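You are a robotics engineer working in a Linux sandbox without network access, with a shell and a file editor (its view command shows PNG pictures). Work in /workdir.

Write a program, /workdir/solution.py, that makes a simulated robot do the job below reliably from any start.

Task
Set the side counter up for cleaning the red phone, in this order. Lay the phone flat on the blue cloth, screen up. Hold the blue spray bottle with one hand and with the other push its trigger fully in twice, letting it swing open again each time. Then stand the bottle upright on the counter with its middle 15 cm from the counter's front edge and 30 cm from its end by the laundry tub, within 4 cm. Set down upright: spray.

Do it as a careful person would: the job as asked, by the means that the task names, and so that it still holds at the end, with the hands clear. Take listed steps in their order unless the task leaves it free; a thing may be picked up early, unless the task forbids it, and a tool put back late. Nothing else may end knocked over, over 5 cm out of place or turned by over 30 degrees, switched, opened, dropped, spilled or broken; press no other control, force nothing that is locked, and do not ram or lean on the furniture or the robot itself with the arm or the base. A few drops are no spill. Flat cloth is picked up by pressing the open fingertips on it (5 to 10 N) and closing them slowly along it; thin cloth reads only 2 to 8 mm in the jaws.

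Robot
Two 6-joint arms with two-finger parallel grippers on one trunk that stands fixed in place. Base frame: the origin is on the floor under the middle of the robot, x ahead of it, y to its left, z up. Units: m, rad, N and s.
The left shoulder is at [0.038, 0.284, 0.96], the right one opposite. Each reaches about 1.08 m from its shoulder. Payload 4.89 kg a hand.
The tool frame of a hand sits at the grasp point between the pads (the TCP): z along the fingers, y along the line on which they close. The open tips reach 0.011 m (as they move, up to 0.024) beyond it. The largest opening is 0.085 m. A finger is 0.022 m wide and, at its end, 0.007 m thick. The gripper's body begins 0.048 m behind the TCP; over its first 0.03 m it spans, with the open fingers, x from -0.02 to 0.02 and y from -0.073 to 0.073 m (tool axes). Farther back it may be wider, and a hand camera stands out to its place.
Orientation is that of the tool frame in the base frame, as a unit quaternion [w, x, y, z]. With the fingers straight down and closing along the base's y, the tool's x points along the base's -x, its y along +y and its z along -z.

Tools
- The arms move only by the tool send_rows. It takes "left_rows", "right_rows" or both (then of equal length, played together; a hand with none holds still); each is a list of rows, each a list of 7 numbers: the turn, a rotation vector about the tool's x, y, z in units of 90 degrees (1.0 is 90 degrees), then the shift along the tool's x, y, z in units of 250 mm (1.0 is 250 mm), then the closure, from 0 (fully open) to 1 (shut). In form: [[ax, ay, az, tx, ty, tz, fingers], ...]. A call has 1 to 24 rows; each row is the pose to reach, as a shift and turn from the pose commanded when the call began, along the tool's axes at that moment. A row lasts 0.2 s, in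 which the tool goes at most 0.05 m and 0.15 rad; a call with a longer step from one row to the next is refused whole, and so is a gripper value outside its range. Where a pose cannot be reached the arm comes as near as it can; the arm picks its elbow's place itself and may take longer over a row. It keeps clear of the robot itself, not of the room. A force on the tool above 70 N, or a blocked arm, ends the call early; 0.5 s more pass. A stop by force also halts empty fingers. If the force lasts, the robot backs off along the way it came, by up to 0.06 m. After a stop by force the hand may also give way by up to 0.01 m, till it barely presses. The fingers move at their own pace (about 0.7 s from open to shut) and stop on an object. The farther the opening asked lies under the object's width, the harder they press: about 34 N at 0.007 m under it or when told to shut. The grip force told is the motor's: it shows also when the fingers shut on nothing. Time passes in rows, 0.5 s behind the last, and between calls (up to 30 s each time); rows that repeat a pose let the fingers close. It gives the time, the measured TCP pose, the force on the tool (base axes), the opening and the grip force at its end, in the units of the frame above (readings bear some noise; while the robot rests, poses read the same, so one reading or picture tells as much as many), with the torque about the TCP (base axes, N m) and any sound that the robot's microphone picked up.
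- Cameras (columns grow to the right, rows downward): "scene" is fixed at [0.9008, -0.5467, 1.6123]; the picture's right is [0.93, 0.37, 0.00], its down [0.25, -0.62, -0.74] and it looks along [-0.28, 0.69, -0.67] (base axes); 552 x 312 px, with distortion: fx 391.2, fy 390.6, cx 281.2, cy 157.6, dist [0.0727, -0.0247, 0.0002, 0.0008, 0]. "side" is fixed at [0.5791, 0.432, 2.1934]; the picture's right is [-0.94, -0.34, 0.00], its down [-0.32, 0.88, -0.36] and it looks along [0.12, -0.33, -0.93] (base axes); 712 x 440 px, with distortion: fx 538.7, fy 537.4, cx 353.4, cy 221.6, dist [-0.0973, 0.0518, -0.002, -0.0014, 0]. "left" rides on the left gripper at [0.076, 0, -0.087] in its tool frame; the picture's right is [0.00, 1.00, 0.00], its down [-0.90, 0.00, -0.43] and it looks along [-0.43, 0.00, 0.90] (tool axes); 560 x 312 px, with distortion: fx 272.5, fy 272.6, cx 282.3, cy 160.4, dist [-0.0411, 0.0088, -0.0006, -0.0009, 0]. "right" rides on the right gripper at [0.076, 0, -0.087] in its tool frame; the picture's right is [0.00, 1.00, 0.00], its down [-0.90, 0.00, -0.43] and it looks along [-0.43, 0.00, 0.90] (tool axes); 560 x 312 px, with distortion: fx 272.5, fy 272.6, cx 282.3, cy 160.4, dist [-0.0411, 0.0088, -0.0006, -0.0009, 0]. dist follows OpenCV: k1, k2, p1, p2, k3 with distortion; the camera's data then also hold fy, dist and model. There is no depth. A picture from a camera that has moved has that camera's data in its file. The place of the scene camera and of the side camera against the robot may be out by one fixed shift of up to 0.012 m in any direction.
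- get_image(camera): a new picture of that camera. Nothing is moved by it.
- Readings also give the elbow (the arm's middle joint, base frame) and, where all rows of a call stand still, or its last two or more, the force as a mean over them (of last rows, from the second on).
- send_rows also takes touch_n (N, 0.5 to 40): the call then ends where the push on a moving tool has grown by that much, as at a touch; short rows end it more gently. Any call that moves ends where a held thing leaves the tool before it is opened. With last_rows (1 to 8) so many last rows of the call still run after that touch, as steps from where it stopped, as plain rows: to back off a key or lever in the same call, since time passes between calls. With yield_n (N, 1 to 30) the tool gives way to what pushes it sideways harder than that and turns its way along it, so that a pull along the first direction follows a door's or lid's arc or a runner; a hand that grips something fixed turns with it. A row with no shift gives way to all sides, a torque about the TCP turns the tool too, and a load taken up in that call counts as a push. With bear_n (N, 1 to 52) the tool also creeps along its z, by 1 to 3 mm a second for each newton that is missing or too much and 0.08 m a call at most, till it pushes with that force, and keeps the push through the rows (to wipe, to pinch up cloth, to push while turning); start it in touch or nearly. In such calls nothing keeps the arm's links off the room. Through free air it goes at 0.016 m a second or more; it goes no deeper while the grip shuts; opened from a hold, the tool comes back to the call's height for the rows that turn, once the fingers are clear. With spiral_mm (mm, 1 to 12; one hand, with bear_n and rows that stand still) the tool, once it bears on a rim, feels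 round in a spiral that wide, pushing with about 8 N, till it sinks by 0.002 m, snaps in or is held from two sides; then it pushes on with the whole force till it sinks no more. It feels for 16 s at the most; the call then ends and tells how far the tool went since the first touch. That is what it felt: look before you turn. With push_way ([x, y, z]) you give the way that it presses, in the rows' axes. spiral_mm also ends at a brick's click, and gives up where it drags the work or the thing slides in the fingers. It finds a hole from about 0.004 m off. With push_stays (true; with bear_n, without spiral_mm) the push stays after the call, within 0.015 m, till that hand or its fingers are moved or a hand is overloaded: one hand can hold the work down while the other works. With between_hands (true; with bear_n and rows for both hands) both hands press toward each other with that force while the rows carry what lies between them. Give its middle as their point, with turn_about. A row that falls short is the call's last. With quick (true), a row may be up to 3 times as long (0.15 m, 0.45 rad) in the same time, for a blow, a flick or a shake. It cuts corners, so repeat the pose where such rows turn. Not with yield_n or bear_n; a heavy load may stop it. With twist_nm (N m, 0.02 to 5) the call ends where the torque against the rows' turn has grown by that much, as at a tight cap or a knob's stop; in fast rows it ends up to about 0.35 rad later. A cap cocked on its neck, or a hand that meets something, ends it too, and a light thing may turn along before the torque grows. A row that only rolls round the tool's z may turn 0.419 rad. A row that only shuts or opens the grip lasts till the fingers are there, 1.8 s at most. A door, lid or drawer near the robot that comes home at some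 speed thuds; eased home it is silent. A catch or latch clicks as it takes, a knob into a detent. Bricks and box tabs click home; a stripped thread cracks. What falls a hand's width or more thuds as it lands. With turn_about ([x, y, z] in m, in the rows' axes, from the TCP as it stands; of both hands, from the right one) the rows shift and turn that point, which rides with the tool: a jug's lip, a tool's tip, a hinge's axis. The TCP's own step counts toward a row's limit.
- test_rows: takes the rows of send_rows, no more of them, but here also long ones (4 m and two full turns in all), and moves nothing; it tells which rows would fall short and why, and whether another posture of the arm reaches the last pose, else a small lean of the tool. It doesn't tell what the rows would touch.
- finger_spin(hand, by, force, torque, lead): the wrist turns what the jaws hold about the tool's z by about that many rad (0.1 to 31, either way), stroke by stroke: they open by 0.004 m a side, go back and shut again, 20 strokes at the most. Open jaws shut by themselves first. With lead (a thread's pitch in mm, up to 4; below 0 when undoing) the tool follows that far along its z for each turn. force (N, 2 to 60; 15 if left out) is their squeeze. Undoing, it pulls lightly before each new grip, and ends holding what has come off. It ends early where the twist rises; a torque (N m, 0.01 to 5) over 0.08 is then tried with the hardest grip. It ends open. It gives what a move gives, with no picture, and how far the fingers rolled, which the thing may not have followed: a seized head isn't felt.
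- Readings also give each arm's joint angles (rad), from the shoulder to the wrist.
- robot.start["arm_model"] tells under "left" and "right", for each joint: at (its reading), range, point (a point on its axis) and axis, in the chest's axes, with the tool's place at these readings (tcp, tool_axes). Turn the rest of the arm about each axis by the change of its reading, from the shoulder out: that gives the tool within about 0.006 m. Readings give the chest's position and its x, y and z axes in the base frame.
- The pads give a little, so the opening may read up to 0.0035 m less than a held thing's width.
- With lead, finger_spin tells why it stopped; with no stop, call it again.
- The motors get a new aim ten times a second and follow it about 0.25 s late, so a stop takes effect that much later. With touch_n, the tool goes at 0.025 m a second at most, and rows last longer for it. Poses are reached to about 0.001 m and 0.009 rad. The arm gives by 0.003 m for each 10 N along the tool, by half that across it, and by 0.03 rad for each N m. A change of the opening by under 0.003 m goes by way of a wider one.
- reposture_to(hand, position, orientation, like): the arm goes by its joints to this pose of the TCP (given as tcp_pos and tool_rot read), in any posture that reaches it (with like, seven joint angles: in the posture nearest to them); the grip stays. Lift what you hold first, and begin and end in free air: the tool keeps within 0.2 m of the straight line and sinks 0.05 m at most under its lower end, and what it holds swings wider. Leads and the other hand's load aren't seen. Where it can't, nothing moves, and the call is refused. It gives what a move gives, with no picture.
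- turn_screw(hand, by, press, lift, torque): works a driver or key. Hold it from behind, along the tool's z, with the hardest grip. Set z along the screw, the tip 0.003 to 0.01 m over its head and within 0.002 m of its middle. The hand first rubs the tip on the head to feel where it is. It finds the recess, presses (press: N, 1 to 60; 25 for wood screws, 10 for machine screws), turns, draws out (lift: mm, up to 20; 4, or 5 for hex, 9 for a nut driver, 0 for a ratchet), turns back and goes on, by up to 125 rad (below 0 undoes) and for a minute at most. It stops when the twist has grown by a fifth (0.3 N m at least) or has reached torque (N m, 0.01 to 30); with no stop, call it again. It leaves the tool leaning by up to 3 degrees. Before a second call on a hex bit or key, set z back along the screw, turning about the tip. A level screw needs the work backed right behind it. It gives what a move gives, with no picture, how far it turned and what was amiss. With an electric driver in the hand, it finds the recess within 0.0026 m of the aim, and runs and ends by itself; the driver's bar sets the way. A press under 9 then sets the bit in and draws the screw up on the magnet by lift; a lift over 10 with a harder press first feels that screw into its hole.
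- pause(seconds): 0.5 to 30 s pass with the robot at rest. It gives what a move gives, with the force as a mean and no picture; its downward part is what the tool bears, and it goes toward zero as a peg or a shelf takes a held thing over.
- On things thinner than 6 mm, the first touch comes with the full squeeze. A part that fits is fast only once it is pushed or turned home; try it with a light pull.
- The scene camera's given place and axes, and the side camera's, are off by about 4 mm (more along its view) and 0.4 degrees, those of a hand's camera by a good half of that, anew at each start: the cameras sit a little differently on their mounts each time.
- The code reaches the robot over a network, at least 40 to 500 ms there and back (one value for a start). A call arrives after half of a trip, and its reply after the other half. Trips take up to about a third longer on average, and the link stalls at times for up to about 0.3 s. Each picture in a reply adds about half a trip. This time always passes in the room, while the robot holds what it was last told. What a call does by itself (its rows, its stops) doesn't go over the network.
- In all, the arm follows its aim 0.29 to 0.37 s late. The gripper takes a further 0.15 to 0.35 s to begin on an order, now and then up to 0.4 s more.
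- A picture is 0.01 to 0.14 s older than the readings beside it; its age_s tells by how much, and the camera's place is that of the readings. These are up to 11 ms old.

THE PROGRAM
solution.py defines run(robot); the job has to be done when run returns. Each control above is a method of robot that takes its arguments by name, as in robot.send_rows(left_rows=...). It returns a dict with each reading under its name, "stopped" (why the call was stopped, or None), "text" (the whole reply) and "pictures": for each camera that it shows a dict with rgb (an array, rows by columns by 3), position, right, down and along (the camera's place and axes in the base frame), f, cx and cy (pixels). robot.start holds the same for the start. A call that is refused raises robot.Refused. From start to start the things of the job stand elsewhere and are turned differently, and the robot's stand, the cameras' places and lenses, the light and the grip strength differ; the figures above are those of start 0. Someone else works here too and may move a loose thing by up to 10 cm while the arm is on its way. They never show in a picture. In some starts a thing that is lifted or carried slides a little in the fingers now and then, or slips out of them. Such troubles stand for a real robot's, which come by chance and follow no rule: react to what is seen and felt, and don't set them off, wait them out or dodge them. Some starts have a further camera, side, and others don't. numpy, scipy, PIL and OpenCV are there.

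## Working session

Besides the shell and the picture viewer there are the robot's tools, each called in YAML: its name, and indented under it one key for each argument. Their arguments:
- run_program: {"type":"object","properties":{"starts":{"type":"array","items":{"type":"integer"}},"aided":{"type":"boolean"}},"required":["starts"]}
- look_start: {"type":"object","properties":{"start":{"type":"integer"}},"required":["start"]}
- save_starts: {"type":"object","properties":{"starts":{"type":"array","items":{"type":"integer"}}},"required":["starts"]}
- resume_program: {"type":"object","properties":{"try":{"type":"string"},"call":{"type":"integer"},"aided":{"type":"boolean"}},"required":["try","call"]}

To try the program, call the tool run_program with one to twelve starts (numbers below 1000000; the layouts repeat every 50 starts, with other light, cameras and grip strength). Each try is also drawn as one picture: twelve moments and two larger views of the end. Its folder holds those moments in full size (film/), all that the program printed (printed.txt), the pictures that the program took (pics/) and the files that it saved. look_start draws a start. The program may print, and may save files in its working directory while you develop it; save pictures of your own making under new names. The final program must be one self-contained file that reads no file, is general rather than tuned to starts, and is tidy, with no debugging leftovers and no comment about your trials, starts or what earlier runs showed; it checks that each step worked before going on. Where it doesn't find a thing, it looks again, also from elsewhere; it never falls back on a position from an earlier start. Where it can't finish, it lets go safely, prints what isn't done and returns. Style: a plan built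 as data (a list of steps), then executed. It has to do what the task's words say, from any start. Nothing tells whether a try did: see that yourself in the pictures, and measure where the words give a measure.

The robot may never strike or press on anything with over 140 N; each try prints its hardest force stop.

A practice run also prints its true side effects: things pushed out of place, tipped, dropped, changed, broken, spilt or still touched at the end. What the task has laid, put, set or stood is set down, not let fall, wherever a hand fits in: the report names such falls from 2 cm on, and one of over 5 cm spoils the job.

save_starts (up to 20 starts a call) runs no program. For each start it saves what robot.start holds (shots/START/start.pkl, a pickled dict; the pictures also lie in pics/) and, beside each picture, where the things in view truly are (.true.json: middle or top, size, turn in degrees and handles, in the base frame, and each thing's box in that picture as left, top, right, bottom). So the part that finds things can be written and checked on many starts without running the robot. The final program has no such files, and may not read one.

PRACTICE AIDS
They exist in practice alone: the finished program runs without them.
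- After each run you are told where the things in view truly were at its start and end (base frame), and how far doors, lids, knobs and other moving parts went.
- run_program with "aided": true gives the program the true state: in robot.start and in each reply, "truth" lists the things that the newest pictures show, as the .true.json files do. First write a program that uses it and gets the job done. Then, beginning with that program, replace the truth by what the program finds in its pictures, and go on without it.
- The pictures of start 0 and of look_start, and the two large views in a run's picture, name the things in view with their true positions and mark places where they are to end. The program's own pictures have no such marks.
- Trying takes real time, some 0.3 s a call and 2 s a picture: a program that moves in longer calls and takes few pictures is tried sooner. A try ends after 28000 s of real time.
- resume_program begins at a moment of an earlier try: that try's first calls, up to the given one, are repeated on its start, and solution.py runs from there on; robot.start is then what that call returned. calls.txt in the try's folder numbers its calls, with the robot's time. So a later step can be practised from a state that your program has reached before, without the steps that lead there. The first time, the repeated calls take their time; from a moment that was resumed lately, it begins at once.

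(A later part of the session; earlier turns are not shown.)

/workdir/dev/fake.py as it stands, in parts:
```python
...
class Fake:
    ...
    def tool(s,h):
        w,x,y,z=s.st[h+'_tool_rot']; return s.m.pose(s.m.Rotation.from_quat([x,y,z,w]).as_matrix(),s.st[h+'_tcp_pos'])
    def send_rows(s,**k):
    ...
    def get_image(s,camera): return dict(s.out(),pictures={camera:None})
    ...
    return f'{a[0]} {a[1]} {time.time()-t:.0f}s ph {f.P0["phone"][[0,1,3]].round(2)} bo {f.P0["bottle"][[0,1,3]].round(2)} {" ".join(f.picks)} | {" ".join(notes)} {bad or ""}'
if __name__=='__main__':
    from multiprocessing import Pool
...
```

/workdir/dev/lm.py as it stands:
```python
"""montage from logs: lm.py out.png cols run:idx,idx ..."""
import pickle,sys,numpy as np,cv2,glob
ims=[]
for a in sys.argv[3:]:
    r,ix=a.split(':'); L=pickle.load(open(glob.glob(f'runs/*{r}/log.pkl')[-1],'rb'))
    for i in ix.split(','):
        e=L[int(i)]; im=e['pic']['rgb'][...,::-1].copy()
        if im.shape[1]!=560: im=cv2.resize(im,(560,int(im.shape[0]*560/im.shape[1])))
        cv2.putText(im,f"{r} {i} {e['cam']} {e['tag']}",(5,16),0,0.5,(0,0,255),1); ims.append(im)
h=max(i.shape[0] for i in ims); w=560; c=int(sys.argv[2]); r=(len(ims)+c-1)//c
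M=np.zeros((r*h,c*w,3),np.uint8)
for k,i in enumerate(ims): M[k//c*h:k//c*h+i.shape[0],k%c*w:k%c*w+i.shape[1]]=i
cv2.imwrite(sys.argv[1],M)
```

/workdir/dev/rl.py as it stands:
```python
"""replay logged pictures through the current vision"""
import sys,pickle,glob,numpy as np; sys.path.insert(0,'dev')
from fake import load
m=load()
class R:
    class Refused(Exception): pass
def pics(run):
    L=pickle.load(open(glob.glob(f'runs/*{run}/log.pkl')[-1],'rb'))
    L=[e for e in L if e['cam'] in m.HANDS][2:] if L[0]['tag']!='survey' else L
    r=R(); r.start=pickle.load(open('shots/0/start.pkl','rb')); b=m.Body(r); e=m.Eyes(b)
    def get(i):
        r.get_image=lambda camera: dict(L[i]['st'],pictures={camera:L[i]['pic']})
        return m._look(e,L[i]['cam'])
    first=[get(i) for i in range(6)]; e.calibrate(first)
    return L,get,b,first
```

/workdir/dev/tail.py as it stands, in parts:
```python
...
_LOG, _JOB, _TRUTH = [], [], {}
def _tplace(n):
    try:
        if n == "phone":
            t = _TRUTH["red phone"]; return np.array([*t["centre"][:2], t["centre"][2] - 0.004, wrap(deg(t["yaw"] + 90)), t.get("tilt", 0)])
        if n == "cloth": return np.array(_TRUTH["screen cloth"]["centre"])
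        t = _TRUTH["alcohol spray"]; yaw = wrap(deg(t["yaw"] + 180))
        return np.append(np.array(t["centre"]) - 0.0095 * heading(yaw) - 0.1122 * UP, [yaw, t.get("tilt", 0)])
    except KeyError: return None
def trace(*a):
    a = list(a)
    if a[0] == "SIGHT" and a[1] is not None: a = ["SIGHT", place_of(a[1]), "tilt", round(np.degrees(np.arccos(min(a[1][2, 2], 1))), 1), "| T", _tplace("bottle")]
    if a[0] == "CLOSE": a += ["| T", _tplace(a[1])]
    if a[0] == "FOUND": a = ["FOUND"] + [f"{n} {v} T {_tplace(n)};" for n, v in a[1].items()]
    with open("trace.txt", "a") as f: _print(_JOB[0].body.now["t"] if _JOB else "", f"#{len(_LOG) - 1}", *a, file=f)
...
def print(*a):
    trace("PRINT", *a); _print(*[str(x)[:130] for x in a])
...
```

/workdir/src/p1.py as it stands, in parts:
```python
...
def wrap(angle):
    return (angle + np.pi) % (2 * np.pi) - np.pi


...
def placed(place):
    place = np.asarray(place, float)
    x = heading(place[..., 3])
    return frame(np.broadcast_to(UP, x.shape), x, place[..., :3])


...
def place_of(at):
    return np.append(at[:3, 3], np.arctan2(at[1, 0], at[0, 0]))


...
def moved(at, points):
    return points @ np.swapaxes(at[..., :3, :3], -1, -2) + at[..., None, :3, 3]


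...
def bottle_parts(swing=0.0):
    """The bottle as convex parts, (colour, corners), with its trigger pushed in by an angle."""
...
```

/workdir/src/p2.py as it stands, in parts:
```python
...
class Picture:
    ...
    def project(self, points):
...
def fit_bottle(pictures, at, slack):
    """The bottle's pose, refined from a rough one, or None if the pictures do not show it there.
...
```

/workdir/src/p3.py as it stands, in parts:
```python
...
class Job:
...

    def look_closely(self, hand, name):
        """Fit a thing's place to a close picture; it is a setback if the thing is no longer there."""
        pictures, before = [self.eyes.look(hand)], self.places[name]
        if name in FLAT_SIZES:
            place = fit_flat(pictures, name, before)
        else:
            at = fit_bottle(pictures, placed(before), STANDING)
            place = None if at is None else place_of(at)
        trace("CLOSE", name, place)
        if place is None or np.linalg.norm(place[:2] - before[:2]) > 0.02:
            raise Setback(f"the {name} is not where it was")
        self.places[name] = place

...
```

run_program:
  starts: [0,2,5,7]
  aided: true

```text
start 0: the program ran to its end; ended at 563 s after 362 calls; force stops 0; side effects: screen spray tipped; picture: runs/007_start0/film.png
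truly, at the start (base frame, m): red phone middle [0.929, 0.218, 0.9], turned -160.0 degrees; screen cloth middle [0.722, -0.166, 0.897]; alcohol spray middle [0.743, -0.049, 1.008], turned -160.0 degrees; alcohol spray trigger middle [0.772, -0.039, 1.076], turned to -0.0 degrees (shut 0.0, open 20.0); side counter top [0.78, 0.13, 0.896], turned 0.0 degrees
truly, at the end (base frame, m): red phone middle [0.719, -0.165, 0.901], turned -158.0 degrees; screen cloth middle [0.722, -0.166, 0.896]; alcohol spray middle [0.89, 0.136, 0.918], turned -102.0 degrees; alcohol spray trigger middle [0.962, 0.152, 0.912], turned to -0.0 degrees (shut 0.0, open 20.0); side counter top [0.78, 0.13, 0.896], turned 0.0 degrees
truly, parts that move: alcohol spray trigger turns from 0 (shut) to 20 (open) degrees: -0 at the start, -0 to 20 on the way, -0 at the end; top right parts cabinet drawer slides from 0 (shut) to 125 (open) mm: 0 at the start, 0 to 0 on the way, 0 at the end; second right parts cabinet drawer slides from 0 (shut) to 125 (open) mm: 0 at the start, 0 to 0 on the way, 0 at the end; top stock unit drawer slides from 0 (shut) to 475 (open) mm: 0 at the start, 0 to 0 on the way, 0 at the end; third right parts cabinet drawer slides from 0 (shut) to 125 (open) mm: 0 at the start, 0 to 0 on the way, 0 at the end; top third parts cabinet drawer slides from 0 (shut) to 125 (open) mm: 0 at the start, 0 to 0 on the way, 0 at the end; second third parts cabinet drawer slides from 0 (shut) to 125 (open) mm: 0 at the start, 0 to 0 on the way, 0 at the end; third third parts cabinet drawer slides from 0 (shut) to 125 (open) mm: 0 at the start, 0 to 0 on the way, 0 at the end
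stand the bottle in its place: stopped in row 2 (right hand): the force on the tool changed by as much as was asked; the commanded
stand the bottle in its place: stopped in row 4 (left hand): the force on the tool changed by as much as was asked; the commanded 
look the counter over, hands clear: not seen: bottle
look the counter over, hands clear: not seen: bottle
look the counter over, hands clear: not seen: bottle
look the counter over, hands clear: not seen: bottle
look the counter over, hands clear: not seen: bottle
look the counter over, hands clear: not seen: bottle
look the counter over, hands clear: not seen: bottle
look the counter over, hands clear: not seen: bottle
look the counter over, hands clear: not seen: bottle
look the counter over, hands clear: not seen: bottle
look the counter over, hands clear: not seen: bottle
look the counter over, hands clear: not seen: bottle
Not done: stand the bottle in its place

start 2: the program ran to its end; ended at 332 s after 216 calls; force stops 0; side effects: none; picture: runs/007_start2/film.png
truly, at the start (base frame, m): red phone middle [0.722, 0.13, 0.9], turned -175.0 degrees; screen cloth middle [0.722, -0.116, 0.897]; alcohol spray middle [0.888, 0.26, 1.008], turned 166.0 degrees; alcohol spray trigger middle [0.918, 0.252, 1.076], turned to -0.0 degrees (shut 0.0, open 20.0); side counter top [0.78, 0.18, 0.896], turned 0.0 degrees; measuring jug middle [0.906, 0.47, 0.968], turned 90.0 degrees
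truly, at the end (base frame, m): red phone middle [0.721, -0.116, 0.901], turned -174.0 degrees; screen cloth middle [0.722, -0.116, 0.896]; alcohol spray middle [0.755, 0.263, 1.008], turned 153.0 degrees; alcohol spray trigger middle [0.782, 0.248, 1.076], turned to -0.0 degrees (shut 0.0, open 20.0); side counter top [0.78, 0.18, 0.896], turned 0.0 degrees
truly, parts that move: alcohol spray trigger turns from 0 (shut) to 20 (open) degrees: -0 at the start, -0 to 20 on the way, -0 at the end; supply cupboard drawer slides from 0 (shut) to 475 (open) mm: 0 at the start, 0 to 0 on the way, 0 at the end; third third parts cabinet drawer slides from 0 (shut) to 125 (open) mm: 0 at the start, 0 to 0 on the way, 0 at the end; bottom third parts cabinet drawer slides from 0 (shut) to 125 (open) mm: 0 at the start, 0 to 0 on the way, 0 at the end; third second parts cabinet drawer slides from 0 (shut) to 125 (open) mm: 0 at the start, 0 to 0 on the way, 0 at the end; second third parts cabinet drawer slides from 0 (shut) to 125 (open) mm: 0 at the start, 0 to 0 on the way, 0 at the end; bottom second parts cabinet drawer slides from 0 (shut) to 125 (open) mm: 0 at the start, 0 to 0 on the way, 0 at the end; second second parts cabinet drawer slides from 0 (shut) to 125 (open) mm: 0 at the start, 0 to 0 on the way, 0 at the end
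lay the phone on the cloth: stopped in row 4 (left hand): the held thing left the tool; the commanded pose is now the measured one
lay the phone on the cloth: the phone is not where it was
The job is done.

start 5: the program ran to its end; ended at 1014 s after 512 calls; force stops 0; side effects: none; picture: runs/007_start5/film.png
truly, at the start (base frame, m): red phone middle [0.886, 0.116, 0.9], turned 90.0 degrees; screen cloth middle [0.722, -0.166, 0.897]; alcohol spray middle [0.99, 0.012, 1.008], turned 90.0 degrees; alcohol spray trigger middle [0.99, -0.019, 1.076], turned to -0.0 degrees (shut 0.0, open 20.0); side counter top [0.78, 0.13, 0.896], turned 0.0 degrees
truly, at the end (base frame, m): red phone middle [0.722, -0.165, 0.901], turned 81.0 degrees; screen cloth middle [0.722, -0.166, 0.897]; alcohol spray middle [0.987, 0.006, 1.008], turned 91.0 degrees; alcohol spray trigger middle [0.987, -0.024, 1.076], turned to -0.0 degrees (shut 0.0, open 20.0); side counter top [0.78, 0.13, 0.896], turned 0.0 degrees
truly, parts that move: alcohol spray trigger turns from 0 (shut) to 20 (open) degrees: -0 at the start, -0 to -0 on the way, -0 at the end; third third parts cabinet drawer slides from 0 (shut) to 125 (open) mm: 0 at the start, 0 to 0 on the way, 0 at the end; third second parts cabinet drawer slides from 0 (shut) to 125 (open) mm: 0 at the start, 0 to 0 on the way, 0 at the end; supply cupboard drawer slides from 0 (shut) to 475 (open) mm: 0 at the start, 0 to 0 on the way, 0 at the end; bottom third parts cabinet drawer slides from 0 (shut) to 125 (open) mm: 0 at the start, 0 to 0 on the way, 0 at the end; bottom second parts cabinet drawer slides from 0 (shut) to 125 (open) mm: 0 at the start, 0 to 0 on the way, 0 at the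 end; second third parts cabinet drawer slides from 0 (shut) to 125 (open) mm: 0 at the start, 0 to 0 on the way, 0 at the end; second second parts cabinet drawer slides from 0 (shut) to 125 (open) mm: 0 at the start, 0 to 0 on the way, 0 at the end
hold the bottle: the bottle is not properly between the fingers
hold the bottle: the bottle is not properly between the fingers
hold the bottle: the bottle is not properly between the fingers
hold the bottle: the bottle is not properly between the fingers
hold the bottle: the bottle is not properly between the fingers
hold the bottle: the bottle is not properly between the fingers
hold the bottle: the bottle is not properly between the fingers
hold the bottle: the bottle is not properly between the fingers
hold the bottle: the bottle is not properly between the fingers
hold the bottle: the bottle is not properly between the fingers
hold the bottle: the bottle is not properly between the fingers
hold the bottle: the bottle is not properly between the fingers
hold the bottle: the bottle is not properly between the fingers
hold the bottle: the bottle is not properly between the fingers
Not done: hold the bottle; push the trigger fully in twice; stand the bottle in its place

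start 7: the program ran to its end; ended at 428 s after 266 calls; force stops 0; side effects: none; picture: runs/007_start7/film.png
truly, at the start (base frame, m): red phone middle [0.663, 0.203, 0.9], turned 71.0 degrees; screen cloth middle [0.722, -0.166, 0.897]; alcohol spray middle [0.896, 0.036, 1.008], turned -76.0 degrees; alcohol spray trigger middle [0.889, 0.066, 1.076], turned to -0.0 degrees (shut 0.0, open 20.0); side counter top [0.78, 0.13, 0.896], turned 0.0 degrees
truly, at the end (base frame, m): red phone middle [0.719, -0.168, 0.901], turned 66.0 degrees; screen cloth middle [0.722, -0.166, 0.896]; alcohol spray middle [0.754, 0.211, 1.008], turned -120.0 degrees; alcohol spray trigger middle [0.77, 0.237, 1.076], turned to -0.0 degrees (shut 0.0, open 20.0); side counter top [0.78, 0.13, 0.896], turned 0.0 degrees
truly, parts that move: alcohol spray trigger turns from 0 (shut) to 20 (open) degrees: -0 at the start, -0 to 20 on the way, -0 at the end; supply cupboard drawer slides from 0 (shut) to 475 (open) mm: 0 at the start, 0 to 0 on the way, 0 at the end; third left parts cabinet drawer slides from 0 (shut) to 125 (open) mm: 0 at the start, 0 to 0 on the way, 0 at the end; bottom left parts cabinet drawer slides from 0 (shut) to 125 (open) mm: 0 at the start, 0 to 0 on the way, 0 at the end; second left parts cabinet drawer slides from 0 (shut) to 125 (open) mm: 0 at the start, 0 to 0 on the way, 0 at the end; third second parts cabinet drawer slides from 0 (shut) to 125 (open) mm: 0 at the start, 0 to 0 on the way, 0 at the end; bottom second parts cabinet drawer slides from 0 (shut) to 125 (open) mm: 0 at the start, 0 to 0 on the way, 0 at the end; second second parts cabinet drawer slides from 0 (shut) to 125 (open) mm: 0 at the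 start, 0 to 0 on the way, 0 at the end
lay the phone on the cloth: the phone is not where it was
lay the phone on the cloth: stopped in row 4 (left hand): the held thing left the tool; the commanded pose is now the measured one
lay the phone on the cloth: stopped in row 8 (left hand): the held thing left the tool; the commanded pose is now the measured one
The job is done.
```

```bash
cd /workdir && cat > dev/tr.sh <<'EOF'
#!/bin/bash
# tr.sh run from to : trace between times, without the chatter
awk -v a=${2:-0} -v b=${3:-99999} '$1>=a && $1<=b' /workdir/runs/$1/trace.txt | awk '{ if ($3=="GRIP") { if (last!=$4) print; last=$4 } else print }' | grep -v ' Q ' | cut -c1-${4:-230}
EOF
chmod +x dev/tr.sh; dev/tr.sh 007_start0 160 420; dev/tr.sh 007_start5 85 200
```

```text
164.4 #26 FOUND bottle [ 0.9372 -0.078   0.8993  1.0076] T [ 0.9388 -0.076   0.8958  0.9948  0.    ]; phone [ 0.718  -0.1644  0.896  -1.2003] T [ 0.719  -0.165   0.897  -1.1868  0.    ]; cloth [ 0.7206 -0.1676  0.896  -1.4621] T [
164.4 #26 STEP hold the bottle
164.4 #26 CHOSE bottle right 0.38
171.7 #27 CLOSE bottle [ 0.9394 -0.078   0.8988  0.9725] | T [ 0.9388 -0.076   0.8958  0.9948  0.    ]
174.7 #28 CLOSE bottle [ 0.94   -0.0767  0.8982  0.9951] | T [ 0.9388 -0.076   0.8958  0.9948  0.    ]
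176.7 #29 CLOSE bottle [ 0.9411 -0.0749  0.8983  1.0125] | T [ 0.9388 -0.076   0.8958  0.9948  0.    ]
178.8 #30 CLOSE bottle [ 0.9421 -0.0735  0.898   1.0124] | T [ 0.9388 -0.076   0.8958  0.9948  0.    ]
181.8 #31 CLOSE bottle [ 0.9423 -0.0727  0.8985  1.0505] | T [ 0.9388 -0.076   0.8958  0.9948  0.    ]
187.9 #31 GRIP 0.033
192.2 #31 LOAD 4.6
202.4 #31 GRIP 0.0326
204.0 #31 LOAD 4.1
204.0 #31 STEP push the trigger fully in twice
209.6 #32 SIGHT [0.7937 0.0397 0.9211 0.9992] tilt 2.2 | T [0.7968 0.0408 0.9218 0.8552 1.    ]
209.6 #32 OPEN [np.float32(10091.391), np.float32(8753.623)]
213.9 #33 SIGHT [0.7924 0.0447 0.922  0.9358] tilt 3.1 | T [0.7968 0.0408 0.9218 0.8552 1.    ]
213.9 #33 OPEN [np.float32(25903.117), np.float32(24064.424)]
216.6 #33 LOAD 3.9
248.6 #33 PUSH [-0.7  2.8  4.3  5.   5.5  7.2  8.1  8.3  8.8 11.5 14.8 18.3] [-68.9 -68.3 -67.2 -65.2 -64.  -62.  -59.7 -58.7 -56.1 -55.2 -55.2 -55.2]
248.6 #34 TRIGGER 20.0
252.7 #35 SIGHT [0.7921 0.0454 0.9214 0.9058] tilt 3.6 | T [0.7968 0.0408 0.9208 0.8552 1.    ]
252.7 #35 OPEN [np.float32(25760.193), np.float32(23896.77)]
255.5 #35 LOAD 3.4
287.8 #35 PUSH [ 0.2  3.7  5.   5.4  6.6  7.7  8.7  9.1 10.1 11.9 15.2 18.5] [-68.8 -68.4 -66.9 -65.5 -63.6 -61.9 -60.4 -58.8 -56.5 -55.4 -55.2 -55.2]
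287.8 #36 TRIGGER 20.0
292.0 #37 SIGHT [0.7927 0.044  0.9213 0.8768] tilt 3.0 | T [0.7968 0.0408 0.9208 0.8552 1.    ]
292.0 #37 OPEN [np.float32(25734.469), np.float32(23782.691)]
300.4 #37 STEP stand the bottle in its place
307.9 #37 PRINT stand the bottle in its place: stopped in row 2 (right hand): the force on the tool changed by as much as was asked; the commanded pose now lies on the row's line, as far along as the tool got
310.1 #39 SIGHT [0.7725 0.1387 0.9005 0.8357] tilt 3.8 | T [0.7642 0.1385 0.8968 0.9076 3.    ]
314.9 #39 DOWN True 0.004601264528883542 None
320.7 #41 FOUND bottle [0.7679 0.1339 0.8988 0.8994] T [0.7682 0.1355 0.8958 0.9076 0.    ]; phone [ 0.7154 -0.1632  0.896  -1.2003] T [ 0.719  -0.165   0.897  -1.1868  0.    ]; cloth [ 0.7185 -0.1685  0.896  -1.5144] T [ 0.722 -0
320.7 #41 STEP look the counter over, hands clear
335.9 #45 FOUND bottle [0.7669 0.1335 0.8964 0.9065] T [0.7682 0.1355 0.8958 0.9076 0.    ]; phone [ 0.7189 -0.1641  0.896  -1.2003] T [ 0.719  -0.165   0.897  -1.1868  0.    ]; cloth [ 0.7216 -0.1675  0.896  -1.4621] T [ 0.722 -0
335.9 #45 STEP stand the bottle in its place
335.9 #45 CHOSE bottle left 0.09
345.4 #46 CLOSE bottle [0.7739 0.1341 0.8956 0.9421] | T [0.7682 0.1355 0.8958 0.9076 0.    ]
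347.4 #47 CLOSE bottle [0.7719 0.1349 0.8964 0.9207] | T [0.7682 0.1355 0.8958 0.9076 0.    ]
349.4 #48 CLOSE bottle [0.7712 0.1355 0.8962 0.9106] | T [0.7682 0.1355 0.8958 0.9076 0.    ]
351.3 #49 CLOSE bottle [0.7699 0.1362 0.8963 0.906 ] | T [0.7682 0.1355 0.8958 0.9076 0.    ]
353.3 #50 CLOSE bottle [0.7692 0.1363 0.8965 0.9247] | T [0.7682 0.1355 0.8958 0.9076 0.    ]
358.8 #50 GRIP 0.0286
362.1 #50 LOAD 5.3
364.3 #50 PRINT stand the bottle in its place: stopped in row 4 (left hand): the force on the tool changed by as much as was asked; the commanded pose now lies on the row's line, as far along as the tool got
371.4 #52 FOUND bottle None T [ 0.888   0.1267  0.8058  1.3614 95.    ]; phone [ 0.7211 -0.1649  0.896  -1.2003] T [ 0.719  -0.165   0.897  -1.1868  0.    ]; cloth [ 0.7235 -0.1667  0.896  -1.4621] T [ 0.722 -0.166  0.896];
371.4 #52 STEP look the counter over, hands clear
386.5 #56 FOUND bottle None T [ 0.888   0.1267  0.8058  1.3614 95.    ]; phone [ 0.7189 -0.1641  0.896  -1.2003] T [ 0.719  -0.165   0.897  -1.1868  0.    ]; cloth [ 0.7206 -0.1676  0.896  -1.4621] T [ 0.722 -0.166  0.896];
386.5 #56 PRINT look the counter over, hands clear: not seen: bottle
386.5 #56 STEP look the counter over, hands clear
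401.9 #62 FOUND bottle None T [ 0.888   0.1267  0.8058  1.3614 95.    ]; phone [ 0.7189 -0.1641  0.896  -1.2003] T [ 0.719  -0.165   0.897  -1.1868  0.    ]; cloth [ 0.7216 -0.1675  0.896  -1.4621] T [ 0.722 -0.166  0.896];
401.9 #62 PRINT look the counter over, hands clear: not seen: bottle
401.9 #62 STEP look the counter over, hands clear
417.3 #68 FOUND bottle None T [ 0.888   0.1267  0.8058  1.3614 95.    ]; phone [ 0.7189 -0.1641  0.896  -1.2003] T [ 0.719  -0.165   0.897  -1.1868  0.    ]; cloth [ 0.7216 -0.1675  0.896  -1.4621] T [ 0.722 -0.166  0.896];
417.3 #68 PRINT look the counter over, hands clear: not seen: bottle
417.3 #68 STEP look the counter over, hands clear
101.9 #15 FOUND bottle [ 0.9881  0.0195  0.897  -1.491 ] T [ 0.99    0.0215  0.8958 -1.5708  0.    ]; phone [ 0.7201 -0.1633  0.8959 -0.1531] T [ 0.722  -0.165   0.897   2.9845  0.    ]; cloth [ 0.7196 -0.1657  0.8959 -1.4621] T [
101.9 #15 STEP hold the bottle
101.9 #15 CHOSE bottle left 1.81
113.5 #16 CLOSE bottle [ 0.9913  0.0196  0.8952 -1.5887] | T [ 0.99    0.0215  0.8958 -1.5708  0.    ]
116.3 #17 CLOSE bottle [ 0.9847  0.0222  0.8935 -1.5397] | T [ 0.99    0.0215  0.8958 -1.5708  0.    ]
119.0 #18 CLOSE bottle [ 0.9838  0.022   0.8933 -1.5171] | T [ 0.99    0.0215  0.8958 -1.5708  0.    ]
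121.6 #19 CLOSE bottle [ 0.9844  0.0216  0.8931 -1.5254] | T [ 0.99    0.0215  0.8958 -1.5708  0.    ]
124.2 #20 CLOSE bottle [ 0.9822  0.0225  0.8907 -1.5133] | T [ 0.99    0.0215  0.8958 -1.5708  0.    ]
131.6 #20 GRIP 0.0347
131.6 #20 PRINT hold the bottle: the bottle is not properly between the fingers
133.9 #22 SIGHT [ 0.9793  0.02    0.8908 -1.4893] tilt 0.9 | T [ 0.99    0.0195  0.8958 -1.5708  0.    ]
140.0 #22 DOWN True -0.00501632886531056 None
144.8 #24 FOUND bottle [ 0.9912  0.0177  0.8952 -1.5909] T [ 0.99    0.0195  0.8958 -1.5708  0.    ]; phone [ 0.7214 -0.1665  0.8959 -0.1531] T [ 0.722  -0.165   0.897   2.9845  0.    ]; cloth [ 0.7208 -0.1676  0.8959 -1.4621] T [
144.8 #24 STEP look the counter over, hands clear
165.7 #28 FOUND bottle [ 0.989   0.0179  0.8963 -1.4998] T [ 0.99    0.0195  0.8958 -1.5708  0.    ]; phone [ 0.7201 -0.1632  0.8959 -0.1531] T [ 0.722  -0.165   0.897   2.9845  0.    ]; cloth [ 0.7196 -0.1657  0.8959 -1.4621] T [
165.7 #28 STEP hold the bottle
165.7 #28 CHOSE bottle left 1.92
175.4 #29 CLOSE bottle [ 0.9868  0.019   0.8942 -1.5696] | T [ 0.99    0.0195  0.8958 -1.5708  0.    ]
179.4 #30 CLOSE bottle [ 0.9872  0.0189  0.8943 -1.5665] | T [ 0.99    0.0195  0.8958 -1.5708  0.    ]
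181.8 #31 CLOSE bottle [ 0.9847  0.0196  0.8937 -1.5271] | T [ 0.99    0.0195  0.8958 -1.5708  0.    ]
185.7 #32 CLOSE bottle [ 0.9838  0.02    0.8929 -1.5225] | T [ 0.99    0.0195  0.8958 -1.5708  0.    ]
188.4 #33 CLOSE bottle [ 0.982   0.0204  0.8908 -1.5077] | T [ 0.99    0.0195  0.8958 -1.5708  0.    ]
195.5 #33 GRIP 0.0346
195.5 #33 PRINT hold the bottle: the bottle is not properly between the fingers
197.9 #35 SIGHT [ 0.9792  0.0196  0.8908 -1.4905] tilt 0.8 | T [ 0.99    0.0195  0.8958 -1.5708  0.    ]
```

View /workdir/runs/007_start0/film.png

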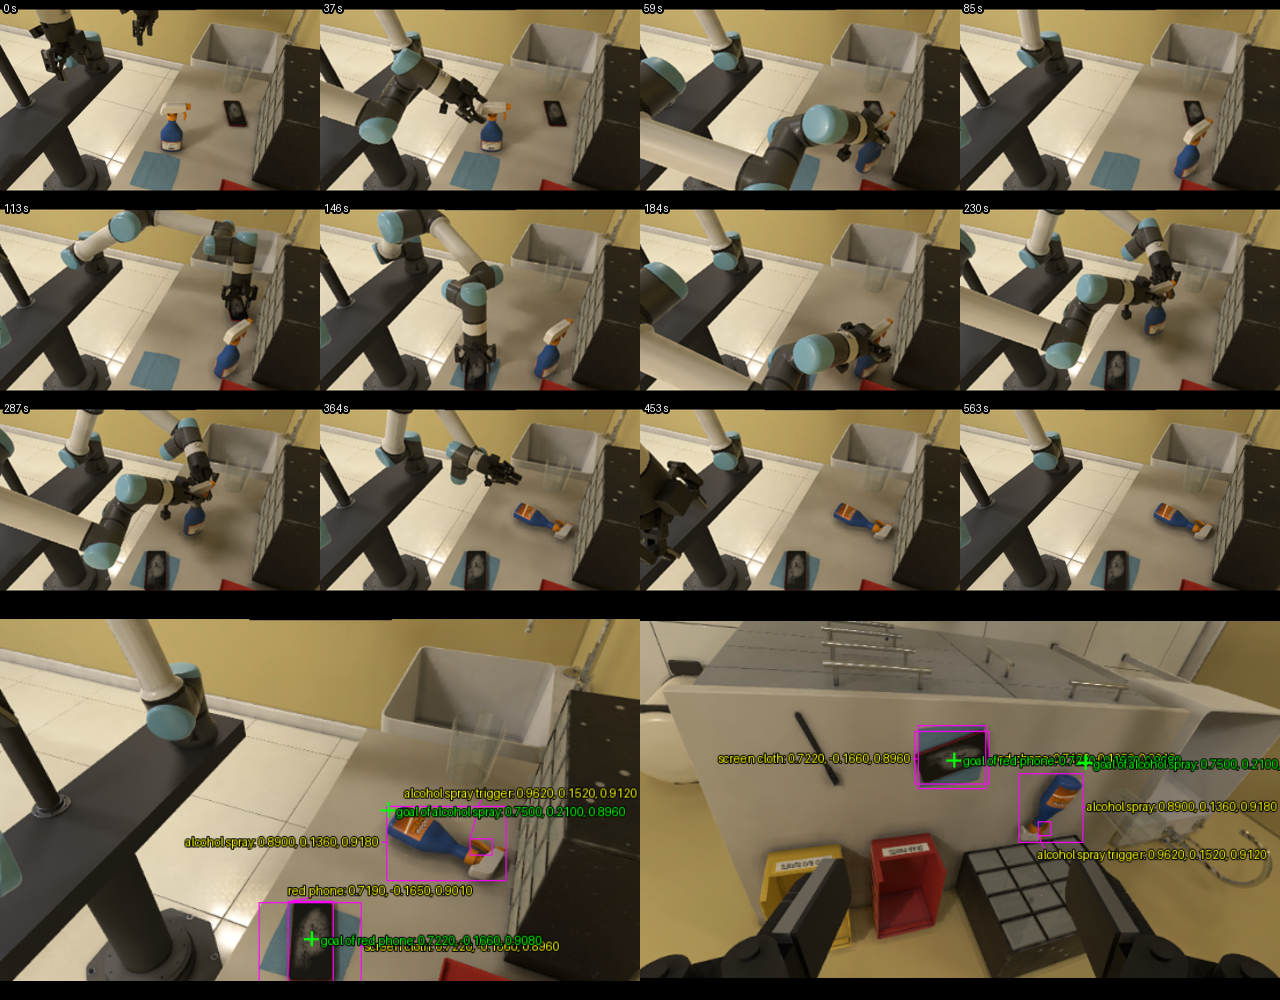

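```bash
cd /workdir && ls runs/007_start0 runs/007_start0/film; awk '{print}' runs/007_start0/calls.txt | sed -n '205,275p' | cut -c1-200; python dev/lm.py dev/m1.png 2 007_start0:38,39,50,51,52
```

```text
runs/007_start0:
calls.txt
film
film.png
log.pkl
pics
printed.txt
solution.py
trace.txt

runs/007_start0/film:
00_0s.png
01_37s.png
02_59s.png
03_85s.png
04_113s.png
05_146s.png
06_184s.png
07_230s.png
08_287s.png
09_364s.png
10_453s.png
11_563s.png
205 349.4 s send_rows
206 349.5 s get_image
207 351.3 s send_rows
208 351.4 s get_image
209 353.3 s send_rows
210 353.5 s get_image
211 355.1 s send_rows
212 356.8 s pause
213 358.8 s send_rows
214 360.4 s send_rows
215 362.1 s pause
216 364.3 s send_rows
217 366.5 s pause
218 368.7 s send_rows
219 371.4 s send_rows
220 371.5 s get_image
221 371.8 s get_image
222 377.1 s send_rows
223 379.2 s send_rows
224 379.3 s get_image
225 381.7 s send_rows
226 381.9 s get_image
227 384.1 s send_rows
228 384.2 s get_image
229 386.5 s send_rows
230 386.6 s get_image
231 389.6 s send_rows
232 389.8 s get_image
233 391.8 s send_rows
234 391.9 s get_image
235 394.4 s send_rows
236 394.6 s get_image
237 397.0 s send_rows
238 397.2 s get_image
239 399.4 s send_rows
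240 399.6 s get_image
241 401.9 s send_rows
242 402.0 s get_image
243 406.1 s send_rows
244 406.3 s get_image
245 408.1 s send_rows
246 408.3 s get_image
247 410.3 s send_rows
248 410.5 s get_image
249 412.5 s send_rows
250 412.6 s get_image
251 414.8 s send_rows
252 415.0 s get_image
253 417.3 s send_rows
254 417.4 s get_image
255 421.1 s send_rows
256 421.2 s get_image
257 423.1 s send_rows
258 423.2 s get_image
259 425.7 s send_rows
260 425.8 s get_image
261 428.3 s send_rows
262 428.4 s get_image
263 430.7 s send_rows
264 430.9 s get_image
265 433.1 s send_rows
266 433.2 s get_image
267 437.4 s send_rows
268 437.5 s get_image
269 439.3 s send_rows
270 439.5 s get_image
271 441.5 s send_rows
272 441.7 s get_image
273 443.7 s send_rows
274 443.9 s get_image
275 446.1 s send_rows
```

View /workdir/dev/m1.png

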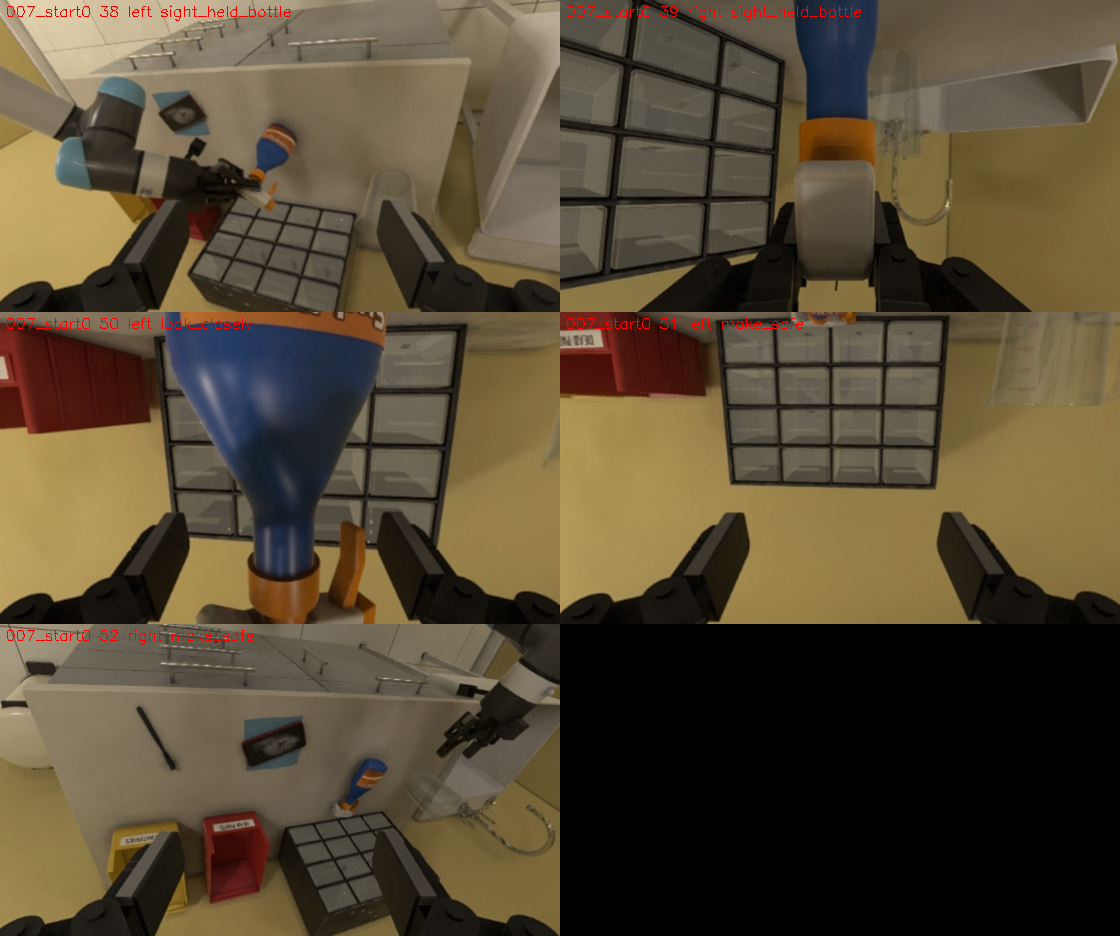

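```bash
cd /workdir && export OMP_NUM_THREADS=1 OPENBLAS_NUM_THREADS=1 && cat > dev/ov.py <<'EOF'
"""ov.py run:idx,... picture with the bottle model at the true pose (green), and the evidence under it"""
import sys; sys.path.insert(0,'dev')
from rl import *
import cv2
m.trace=lambda *a: None
rows=[]
for a in sys.argv[1:]:
    run,ix=a.split(':'); L,get,b,first=pics(run)
    for i in map(int,ix.split(',')):
        p=get(i); m._TRUTH.update(L[i]['truth']); t=m._tplace('bottle'); at=m.placed(t[:4])
        im=p.data['rgb'][...,::-1].copy()
        for c,corners in m.bottle_parts(): cv2.polylines(im,[cv2.convexHull((p.project(m.moved(at,corners))*16).astype(np.int32))],True,(0,255,0),1,shift=4)
        f=m.fit_bottle([p],at,m.STANDING); print(i,t,None if f is None else m.place_of(f)-t[:4])
        v=np.dstack([(p.maps['blue'].clip(-1,1)+1)*127,p.known*60,(p.maps['orange'].clip(-1,1)+1)*127]).astype(np.uint8)
        rows.append(np.hstack([im,v]))
cv2.imwrite('dev/m1.png',np.vstack(rows))
EOF
python dev/ov.py 007_start5:17,19,20
```

```text
17 [ 0.99    0.0215  0.8958 -1.5708  0.    ] [-0.0044  0.0003 -0.0017  0.0249]
19 [ 0.99    0.0215  0.8958 -1.5708  0.    ] [-0.0021 -0.001  -0.0007  0.0294]
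20 [ 0.99    0.0215  0.8958 -1.5708  0.    ] [-0.0075  0.0006 -0.0048  0.0653]
```

View /workdir/dev/m1.png

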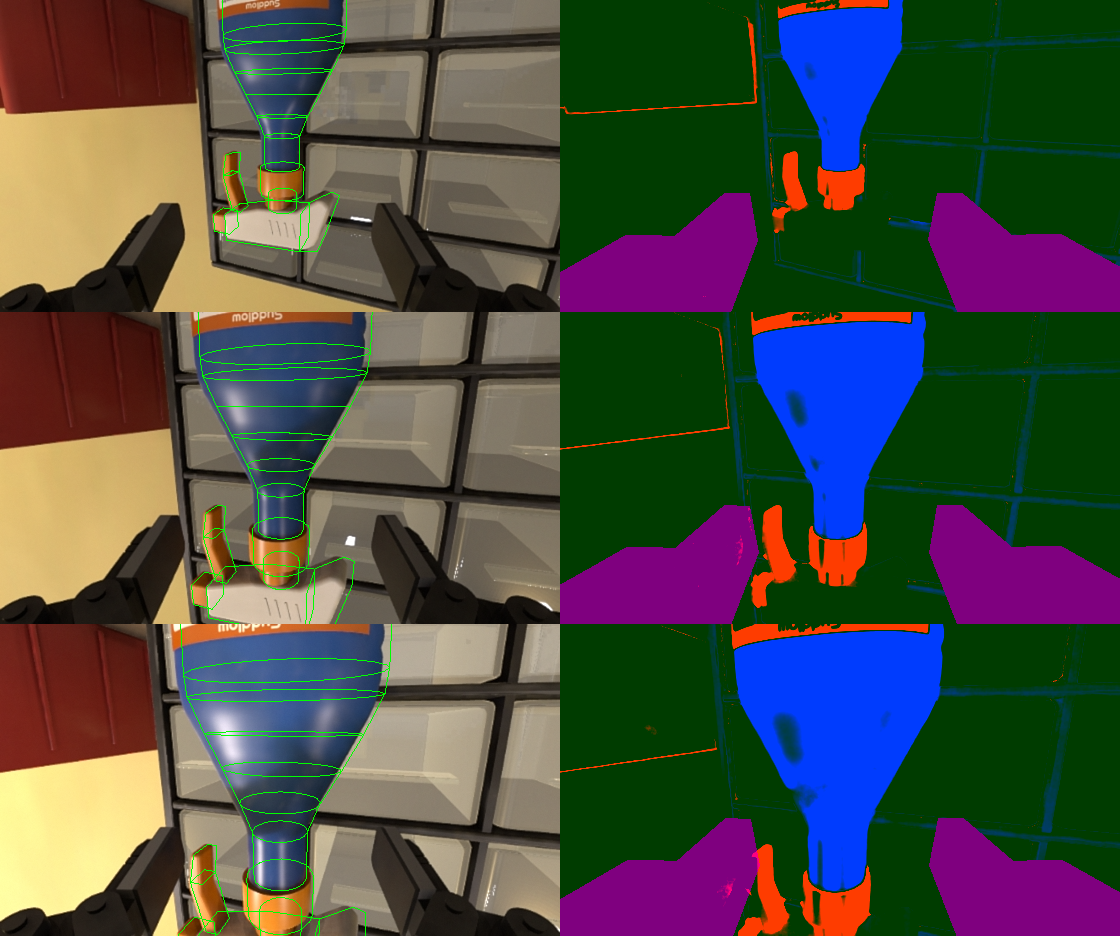

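```bash
cd /workdir && export OMP_NUM_THREADS=1 OPENBLAS_NUM_THREADS=1 && cat > dev/bf.py <<'EOF'
"""replay bottle approaches with fit variants"""
import sys; sys.path.insert(0,'dev')
from rl import *
import time
m.trace=lambda *a: None
def seqs(runs):
    for d in runs:
        L,get,b,first=pics(d); cur=[]; n=0
        for i,e in enumerate(L+[None]):
            ok=False
            if e is not None and e['tag'] in('look_closely','refine','ref','close') or (e is not None and e['tag'].startswith('ref')):
                m._TRUTH.update(e['truth']); t=m._tplace('bottle'); tcp=np.array(e['st'][e['cam']+'_tcp_pos'])
                tz=m.Rotation.from_quat(np.roll(e['st'][e['cam']+'_tool_rot'],-1)).as_matrix()[:,2]
                d3=t[:3]+[0,0,0.16]-tcp
                ok=np.linalg.norm(d3-tz*(d3@tz))<0.03 and 0<d3@tz<0.16
            if ok: cur.append((i,t))
            else:
                if len(cur)>=3 and n<2: n+=1; yield d,[get(i) for i,_ in cur],cur[-1][1]
                cur=[]
def report(variants,runs):
    S=list(seqs(runs)); rng=np.random.default_rng(0); E={k:[] for k in variants}
    for d,P,t in S:
        init=t[:4]+[*rng.normal(size=2)*0.003,0,rng.normal()*0.04]; line=f'{d:12s} n{len(P)} p{np.degrees(np.arcsin(-P[-1].tool[2,2])):3.0f} h{np.degrees(m.wrap(np.arctan2(P[-1].tool[1,2],P[-1].tool[0,2])-t[3])):4.0f}'
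        for k,v in variants.items():
            r=v(P,init.copy())
            if r is None: line+=' | None'; continue
            e=r-t[:4]; y=P[-1].tool[:3,1]; f=np.cross(y,m.UP); f*=np.sign(f@P[-1].tool[:3,2]+1e-9)
            e=[e[:3]@f*1e3,e[:3]@y*1e3,e[2]*1e3,np.degrees(m.wrap(e[3]))]; E[k].append(e); line+=' | %5.1f %4.1f %4.1f %4.1f'%tuple(e)
        print(line,flush=True)
    for k,e in E.items(): print(k,'mean',np.mean(e,0).round(1),'rms',np.sqrt(np.mean(np.square(e),0)).round(1),'max',np.abs(e).max(0).round(1))
def chain(P,p,keep=1,slack=None,zfix=False):
    z=p[2]
    for i in range(len(P)):
        if zfix: p[2]=z
        a=m.fit_bottle(P[max(0,i+1-keep):i+1],m.placed(p),slack or m.STANDING)
        if a is None: return None
        p=m.place_of(a)
    return p
RUNS=[d[5:] for d in sorted(glob.glob('runs/*')) if d[5:8] not in('002','003','006')]
if __name__=='__main__':
    report({'now':chain,'all':lambda P,p:chain(P,p,9),'allz':lambda P,p:chain(P,p,9,(0.007,0.007,0.001,0,0,0.15),True)},RUNS)
EOF
time python dev/bf.py
```

```text
004_start1   n3 p 30 h   0 |   2.5  1.4  3.1  5.4 |   2.0  1.3  2.6 -0.4 |   1.5  1.4  2.1 -0.6
004_start4   n3 p 18 h -60 |  -0.5 -0.5  1.7  0.4 |   0.1 -0.5  1.6  0.6 |   0.2 -0.6  1.2  1.1
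004_start4   n4 p 30 h   0 |   6.1 -1.3  0.6 -1.4 |   1.7 -1.3  0.4 -1.1 |   1.7 -1.3  0.4 -0.9
005_start10  n3 p 40 h   0 |   4.1  0.6 -2.0  1.1 |   5.4  0.6 -2.3 -0.5 |   2.1  0.6 -1.1 -0.1
005_start5   n3 p 12 h  70 |  -4.8 -1.3 -2.8  1.9 |  -4.4 -1.1 -2.2  1.5 |  -2.2 -1.2 -1.0  0.9
005_start5   n4 p 50 h  -0 |   1.1  0.6 -0.3  1.9 |   1.7  0.5 -0.4  1.4 |   1.7  0.5 -0.3  1.5
005_start8   n3 p 40 h   0 |   7.0 -0.4  3.7 -1.2 |   4.7 -0.1  3.4 -0.5 |   6.5 -0.3  2.7 -1.0
005_start9   n3 p 30 h   0 |   2.6 -1.5  2.1  4.4 |   2.9 -1.4  2.1  0.7 |   3.5 -1.4  1.7  1.8
007_start0   n5 p 40 h  -0 |   4.7 -0.5  2.3  1.5 |   2.8 -0.5  2.5 -0.4 |   4.0 -0.6  2.1 -0.6
007_start0   n5 p 30 h   1 |   4.5 -1.2  2.7  3.0 |   3.3 -1.3  2.2 -0.1 |   2.9 -1.3  1.8  0.5
007_start2   n5 p 40 h   0 |   3.1 -0.5 -2.0  2.9 |   3.0 -0.5 -1.9 -0.5 |   0.3 -0.5 -1.1 -0.6
007_start5   n5 p 12 h  73 |  -7.3 -1.7 -4.8  3.7 |  -4.6 -1.6 -2.4  2.4 |  -2.1 -1.7 -0.8  1.5
007_start5   n5 p 12 h  73 |  -7.6 -1.8 -5.0  3.8 |  -4.9 -1.6 -2.5  2.2 |  -2.3 -1.7 -0.9  1.1
007_start7   n5 p 18 h -45 |  -0.0  1.0  1.2  0.6 |   0.4  0.9  1.1  0.1 |   0.7  0.9  0.8  0.1
007_start7   n5 p 30 h  -1 |   6.2  0.2  0.7  3.1 |   3.8  0.0 -0.3 -0.3 |   3.3  0.1 -0.1 -0.4
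now mean [ 1.4 -0.5  0.1  2.1] rms [4.8 1.1 2.7 2.8] max [7.6 1.8 5.  5.4]
all mean [ 1.2 -0.4  0.3  0.3] rms [3.4 1.  2.1 1.1] max [5.4 1.6 3.4 2.4]
allz mean [ 1.5 -0.5  0.5  0.3] rms [2.8 1.1 1.4 1. ] max [6.5 1.7 2.7 1.8]
real	1m20.698s
user	1m18.708s
sys	0m1.792s
```

```bash
cd /workdir && cat > solution.py <<'EOF'
def run(robot):
    s=robot.start
    print({k:s[k] for k in ("t","left_grip_width","left_gripper_force","left_wrist_force","left_moment","left_tcp_pos")}, s.get("text","")[:300])
    for c in ("scene","left","scene"):
        r=robot.get_image(camera=c); print(r["t"],r["left_grip_width"],[(t["centre"],t.get("tilt")) for t in r["truth"] if t["name"]=="alcohol spray"])
EOF
```

```text
(no output)
```

resume_program:
  try: "007_start0"
  call: 216
  aided: true

```text
start 0: the program crashed; ended at 363 s after 1 calls; force stops 0; side effects: screen spray is still touched; picture: runs/008_start0/film.png
truly, at the start (base frame, m): red phone middle [0.929, 0.218, 0.9], turned -160.0 degrees; screen cloth middle [0.722, -0.166, 0.897]; alcohol spray middle [0.743, -0.049, 1.008], turned -160.0 degrees; alcohol spray trigger middle [0.772, -0.039, 1.076], turned to -0.0 degrees (shut 0.0, open 20.0); side counter top [0.78, 0.13, 0.896], turned 0.0 degrees
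truly, at the end (base frame, m): red phone middle [0.716, -0.165, 0.901], turned -159.0 degrees; screen cloth middle [0.722, -0.166, 0.896]; alcohol spray middle [0.764, 0.171, 1.039], turned -126.0 degrees; alcohol spray trigger middle [0.783, 0.196, 1.106], turned to -0.0 degrees (shut 0.0, open 20.0); side counter top [0.78, 0.13, 0.896], turned 0.0 degrees; measuring jug middle [0.896, 0.42, 0.968], turned 90.0 degrees; supply cupboard drawer middle [0.826, 0.252, 0.78], slid to 0.0 (shut 0.0, open 0.475); second second parts cabinet drawer middle [1.105, 0.168, 1.071], slid to 0.0 (shut 0.0, open 0.125); top second parts cabinet drawer middle [1.105, 0.168, 1.144], slid to 0.0 (shut 0.0, open 0.125); third second parts cabinet drawer middle [1.105, 0.168, 0.998], slid to 0.0 (shut 0.0, open 0.125); second third parts cabinet drawer middle [1.105, 0.072, 1.071], slid to 0.0 (shut 0.0, open 0.125); second left parts cabinet drawer middle [1.105, 0.265, 1.071], slid to 0.0 (shut 0.0, open 0.125); top third parts cabinet drawer middle [1.105, 0.072, 1.144], slid to 0.0 (shut 0.0, open 0.125); top left parts cabinet drawer middle [1.105, 0.265, 1.144], slid to 0.0 (shut 0.0, open 0.125); third third parts cabinet drawer middle [1.105, 0.072, 0.998], slid to 0.0 (shut 0.0, open 0.125); third left parts cabinet drawer middle [1.105, 0.265, 0.998], slid to 0.0 (shut 0.0, open 0.125)
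truly, parts that move: alcohol spray trigger turns from 0 (shut) to 20 (open) degrees: -0 at the start, -0 to 20 on the way, -0 at the end; top right parts cabinet drawer slides from 0 (shut) to 125 (open) mm: 0 at the start, 0 to 0 on the way, 0 at the end; second right parts cabinet drawer slides from 0 (shut) to 125 (open) mm: 0 at the start, 0 to 0 on the way, 0 at the end; top stock unit drawer slides from 0 (shut) to 475 (open) mm: 0 at the start, 0 to 0 on the way, 0 at the end; third right parts cabinet drawer slides from 0 (shut) to 125 (open) mm: 0 at the start, 0 to 0 on the way, 0 at the end; top third parts cabinet drawer slides from 0 (shut) to 125 (open) mm: 0 at the start, 0 to 0 on the way, 0 at the end; second third parts cabinet drawer slides from 0 (shut) to 125 (open) mm: 0 at the start, 0 to 0 on the way, 0 at the end; third third parts cabinet drawer slides from 0 (shut) to 125 (open) mm: 0 at the start, 0 to 0 on the way, 0 at the end
{'t': 362.7, 'left_grip_width': 0.0284, 'left_gripper_force': 34.1, 'left_wrist_force': [0.2, 0.6, -4.9], 'left_moment': [0.01, 0.06, 0.01], 'left_tcp_pos': [0.7473, 0.1654, 1.0757]} t: 362.7
left_tcp_pos: [0.7473, 0.1654, 1.0757]
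left_tool_rot: [0.624, 0.027, 0.781, -0.024]
left_wrist_force: [0.2, 0.6, -4.9]
left_moment: [0.01, 0.06, 0.01]
left_grip_width: 0.0284
left_gripper_force: 34.1
left_joint angles: [0.22, 0.527, 0.0, 1.901, 3.775, 1.716, 0.037]
left_elbow: [0.2688, 0.36
Traceback (most recent call last):
  File "solution.py", line 5, in run
    r=robot.get_image(camera=c); print(r["t"],r["left_grip_width"],[(t["centre"],t.get("tilt")) for t in r["truth"] if t["name"]=="alcohol spray"])
                                       ~^^^^^
KeyError: 't'
```

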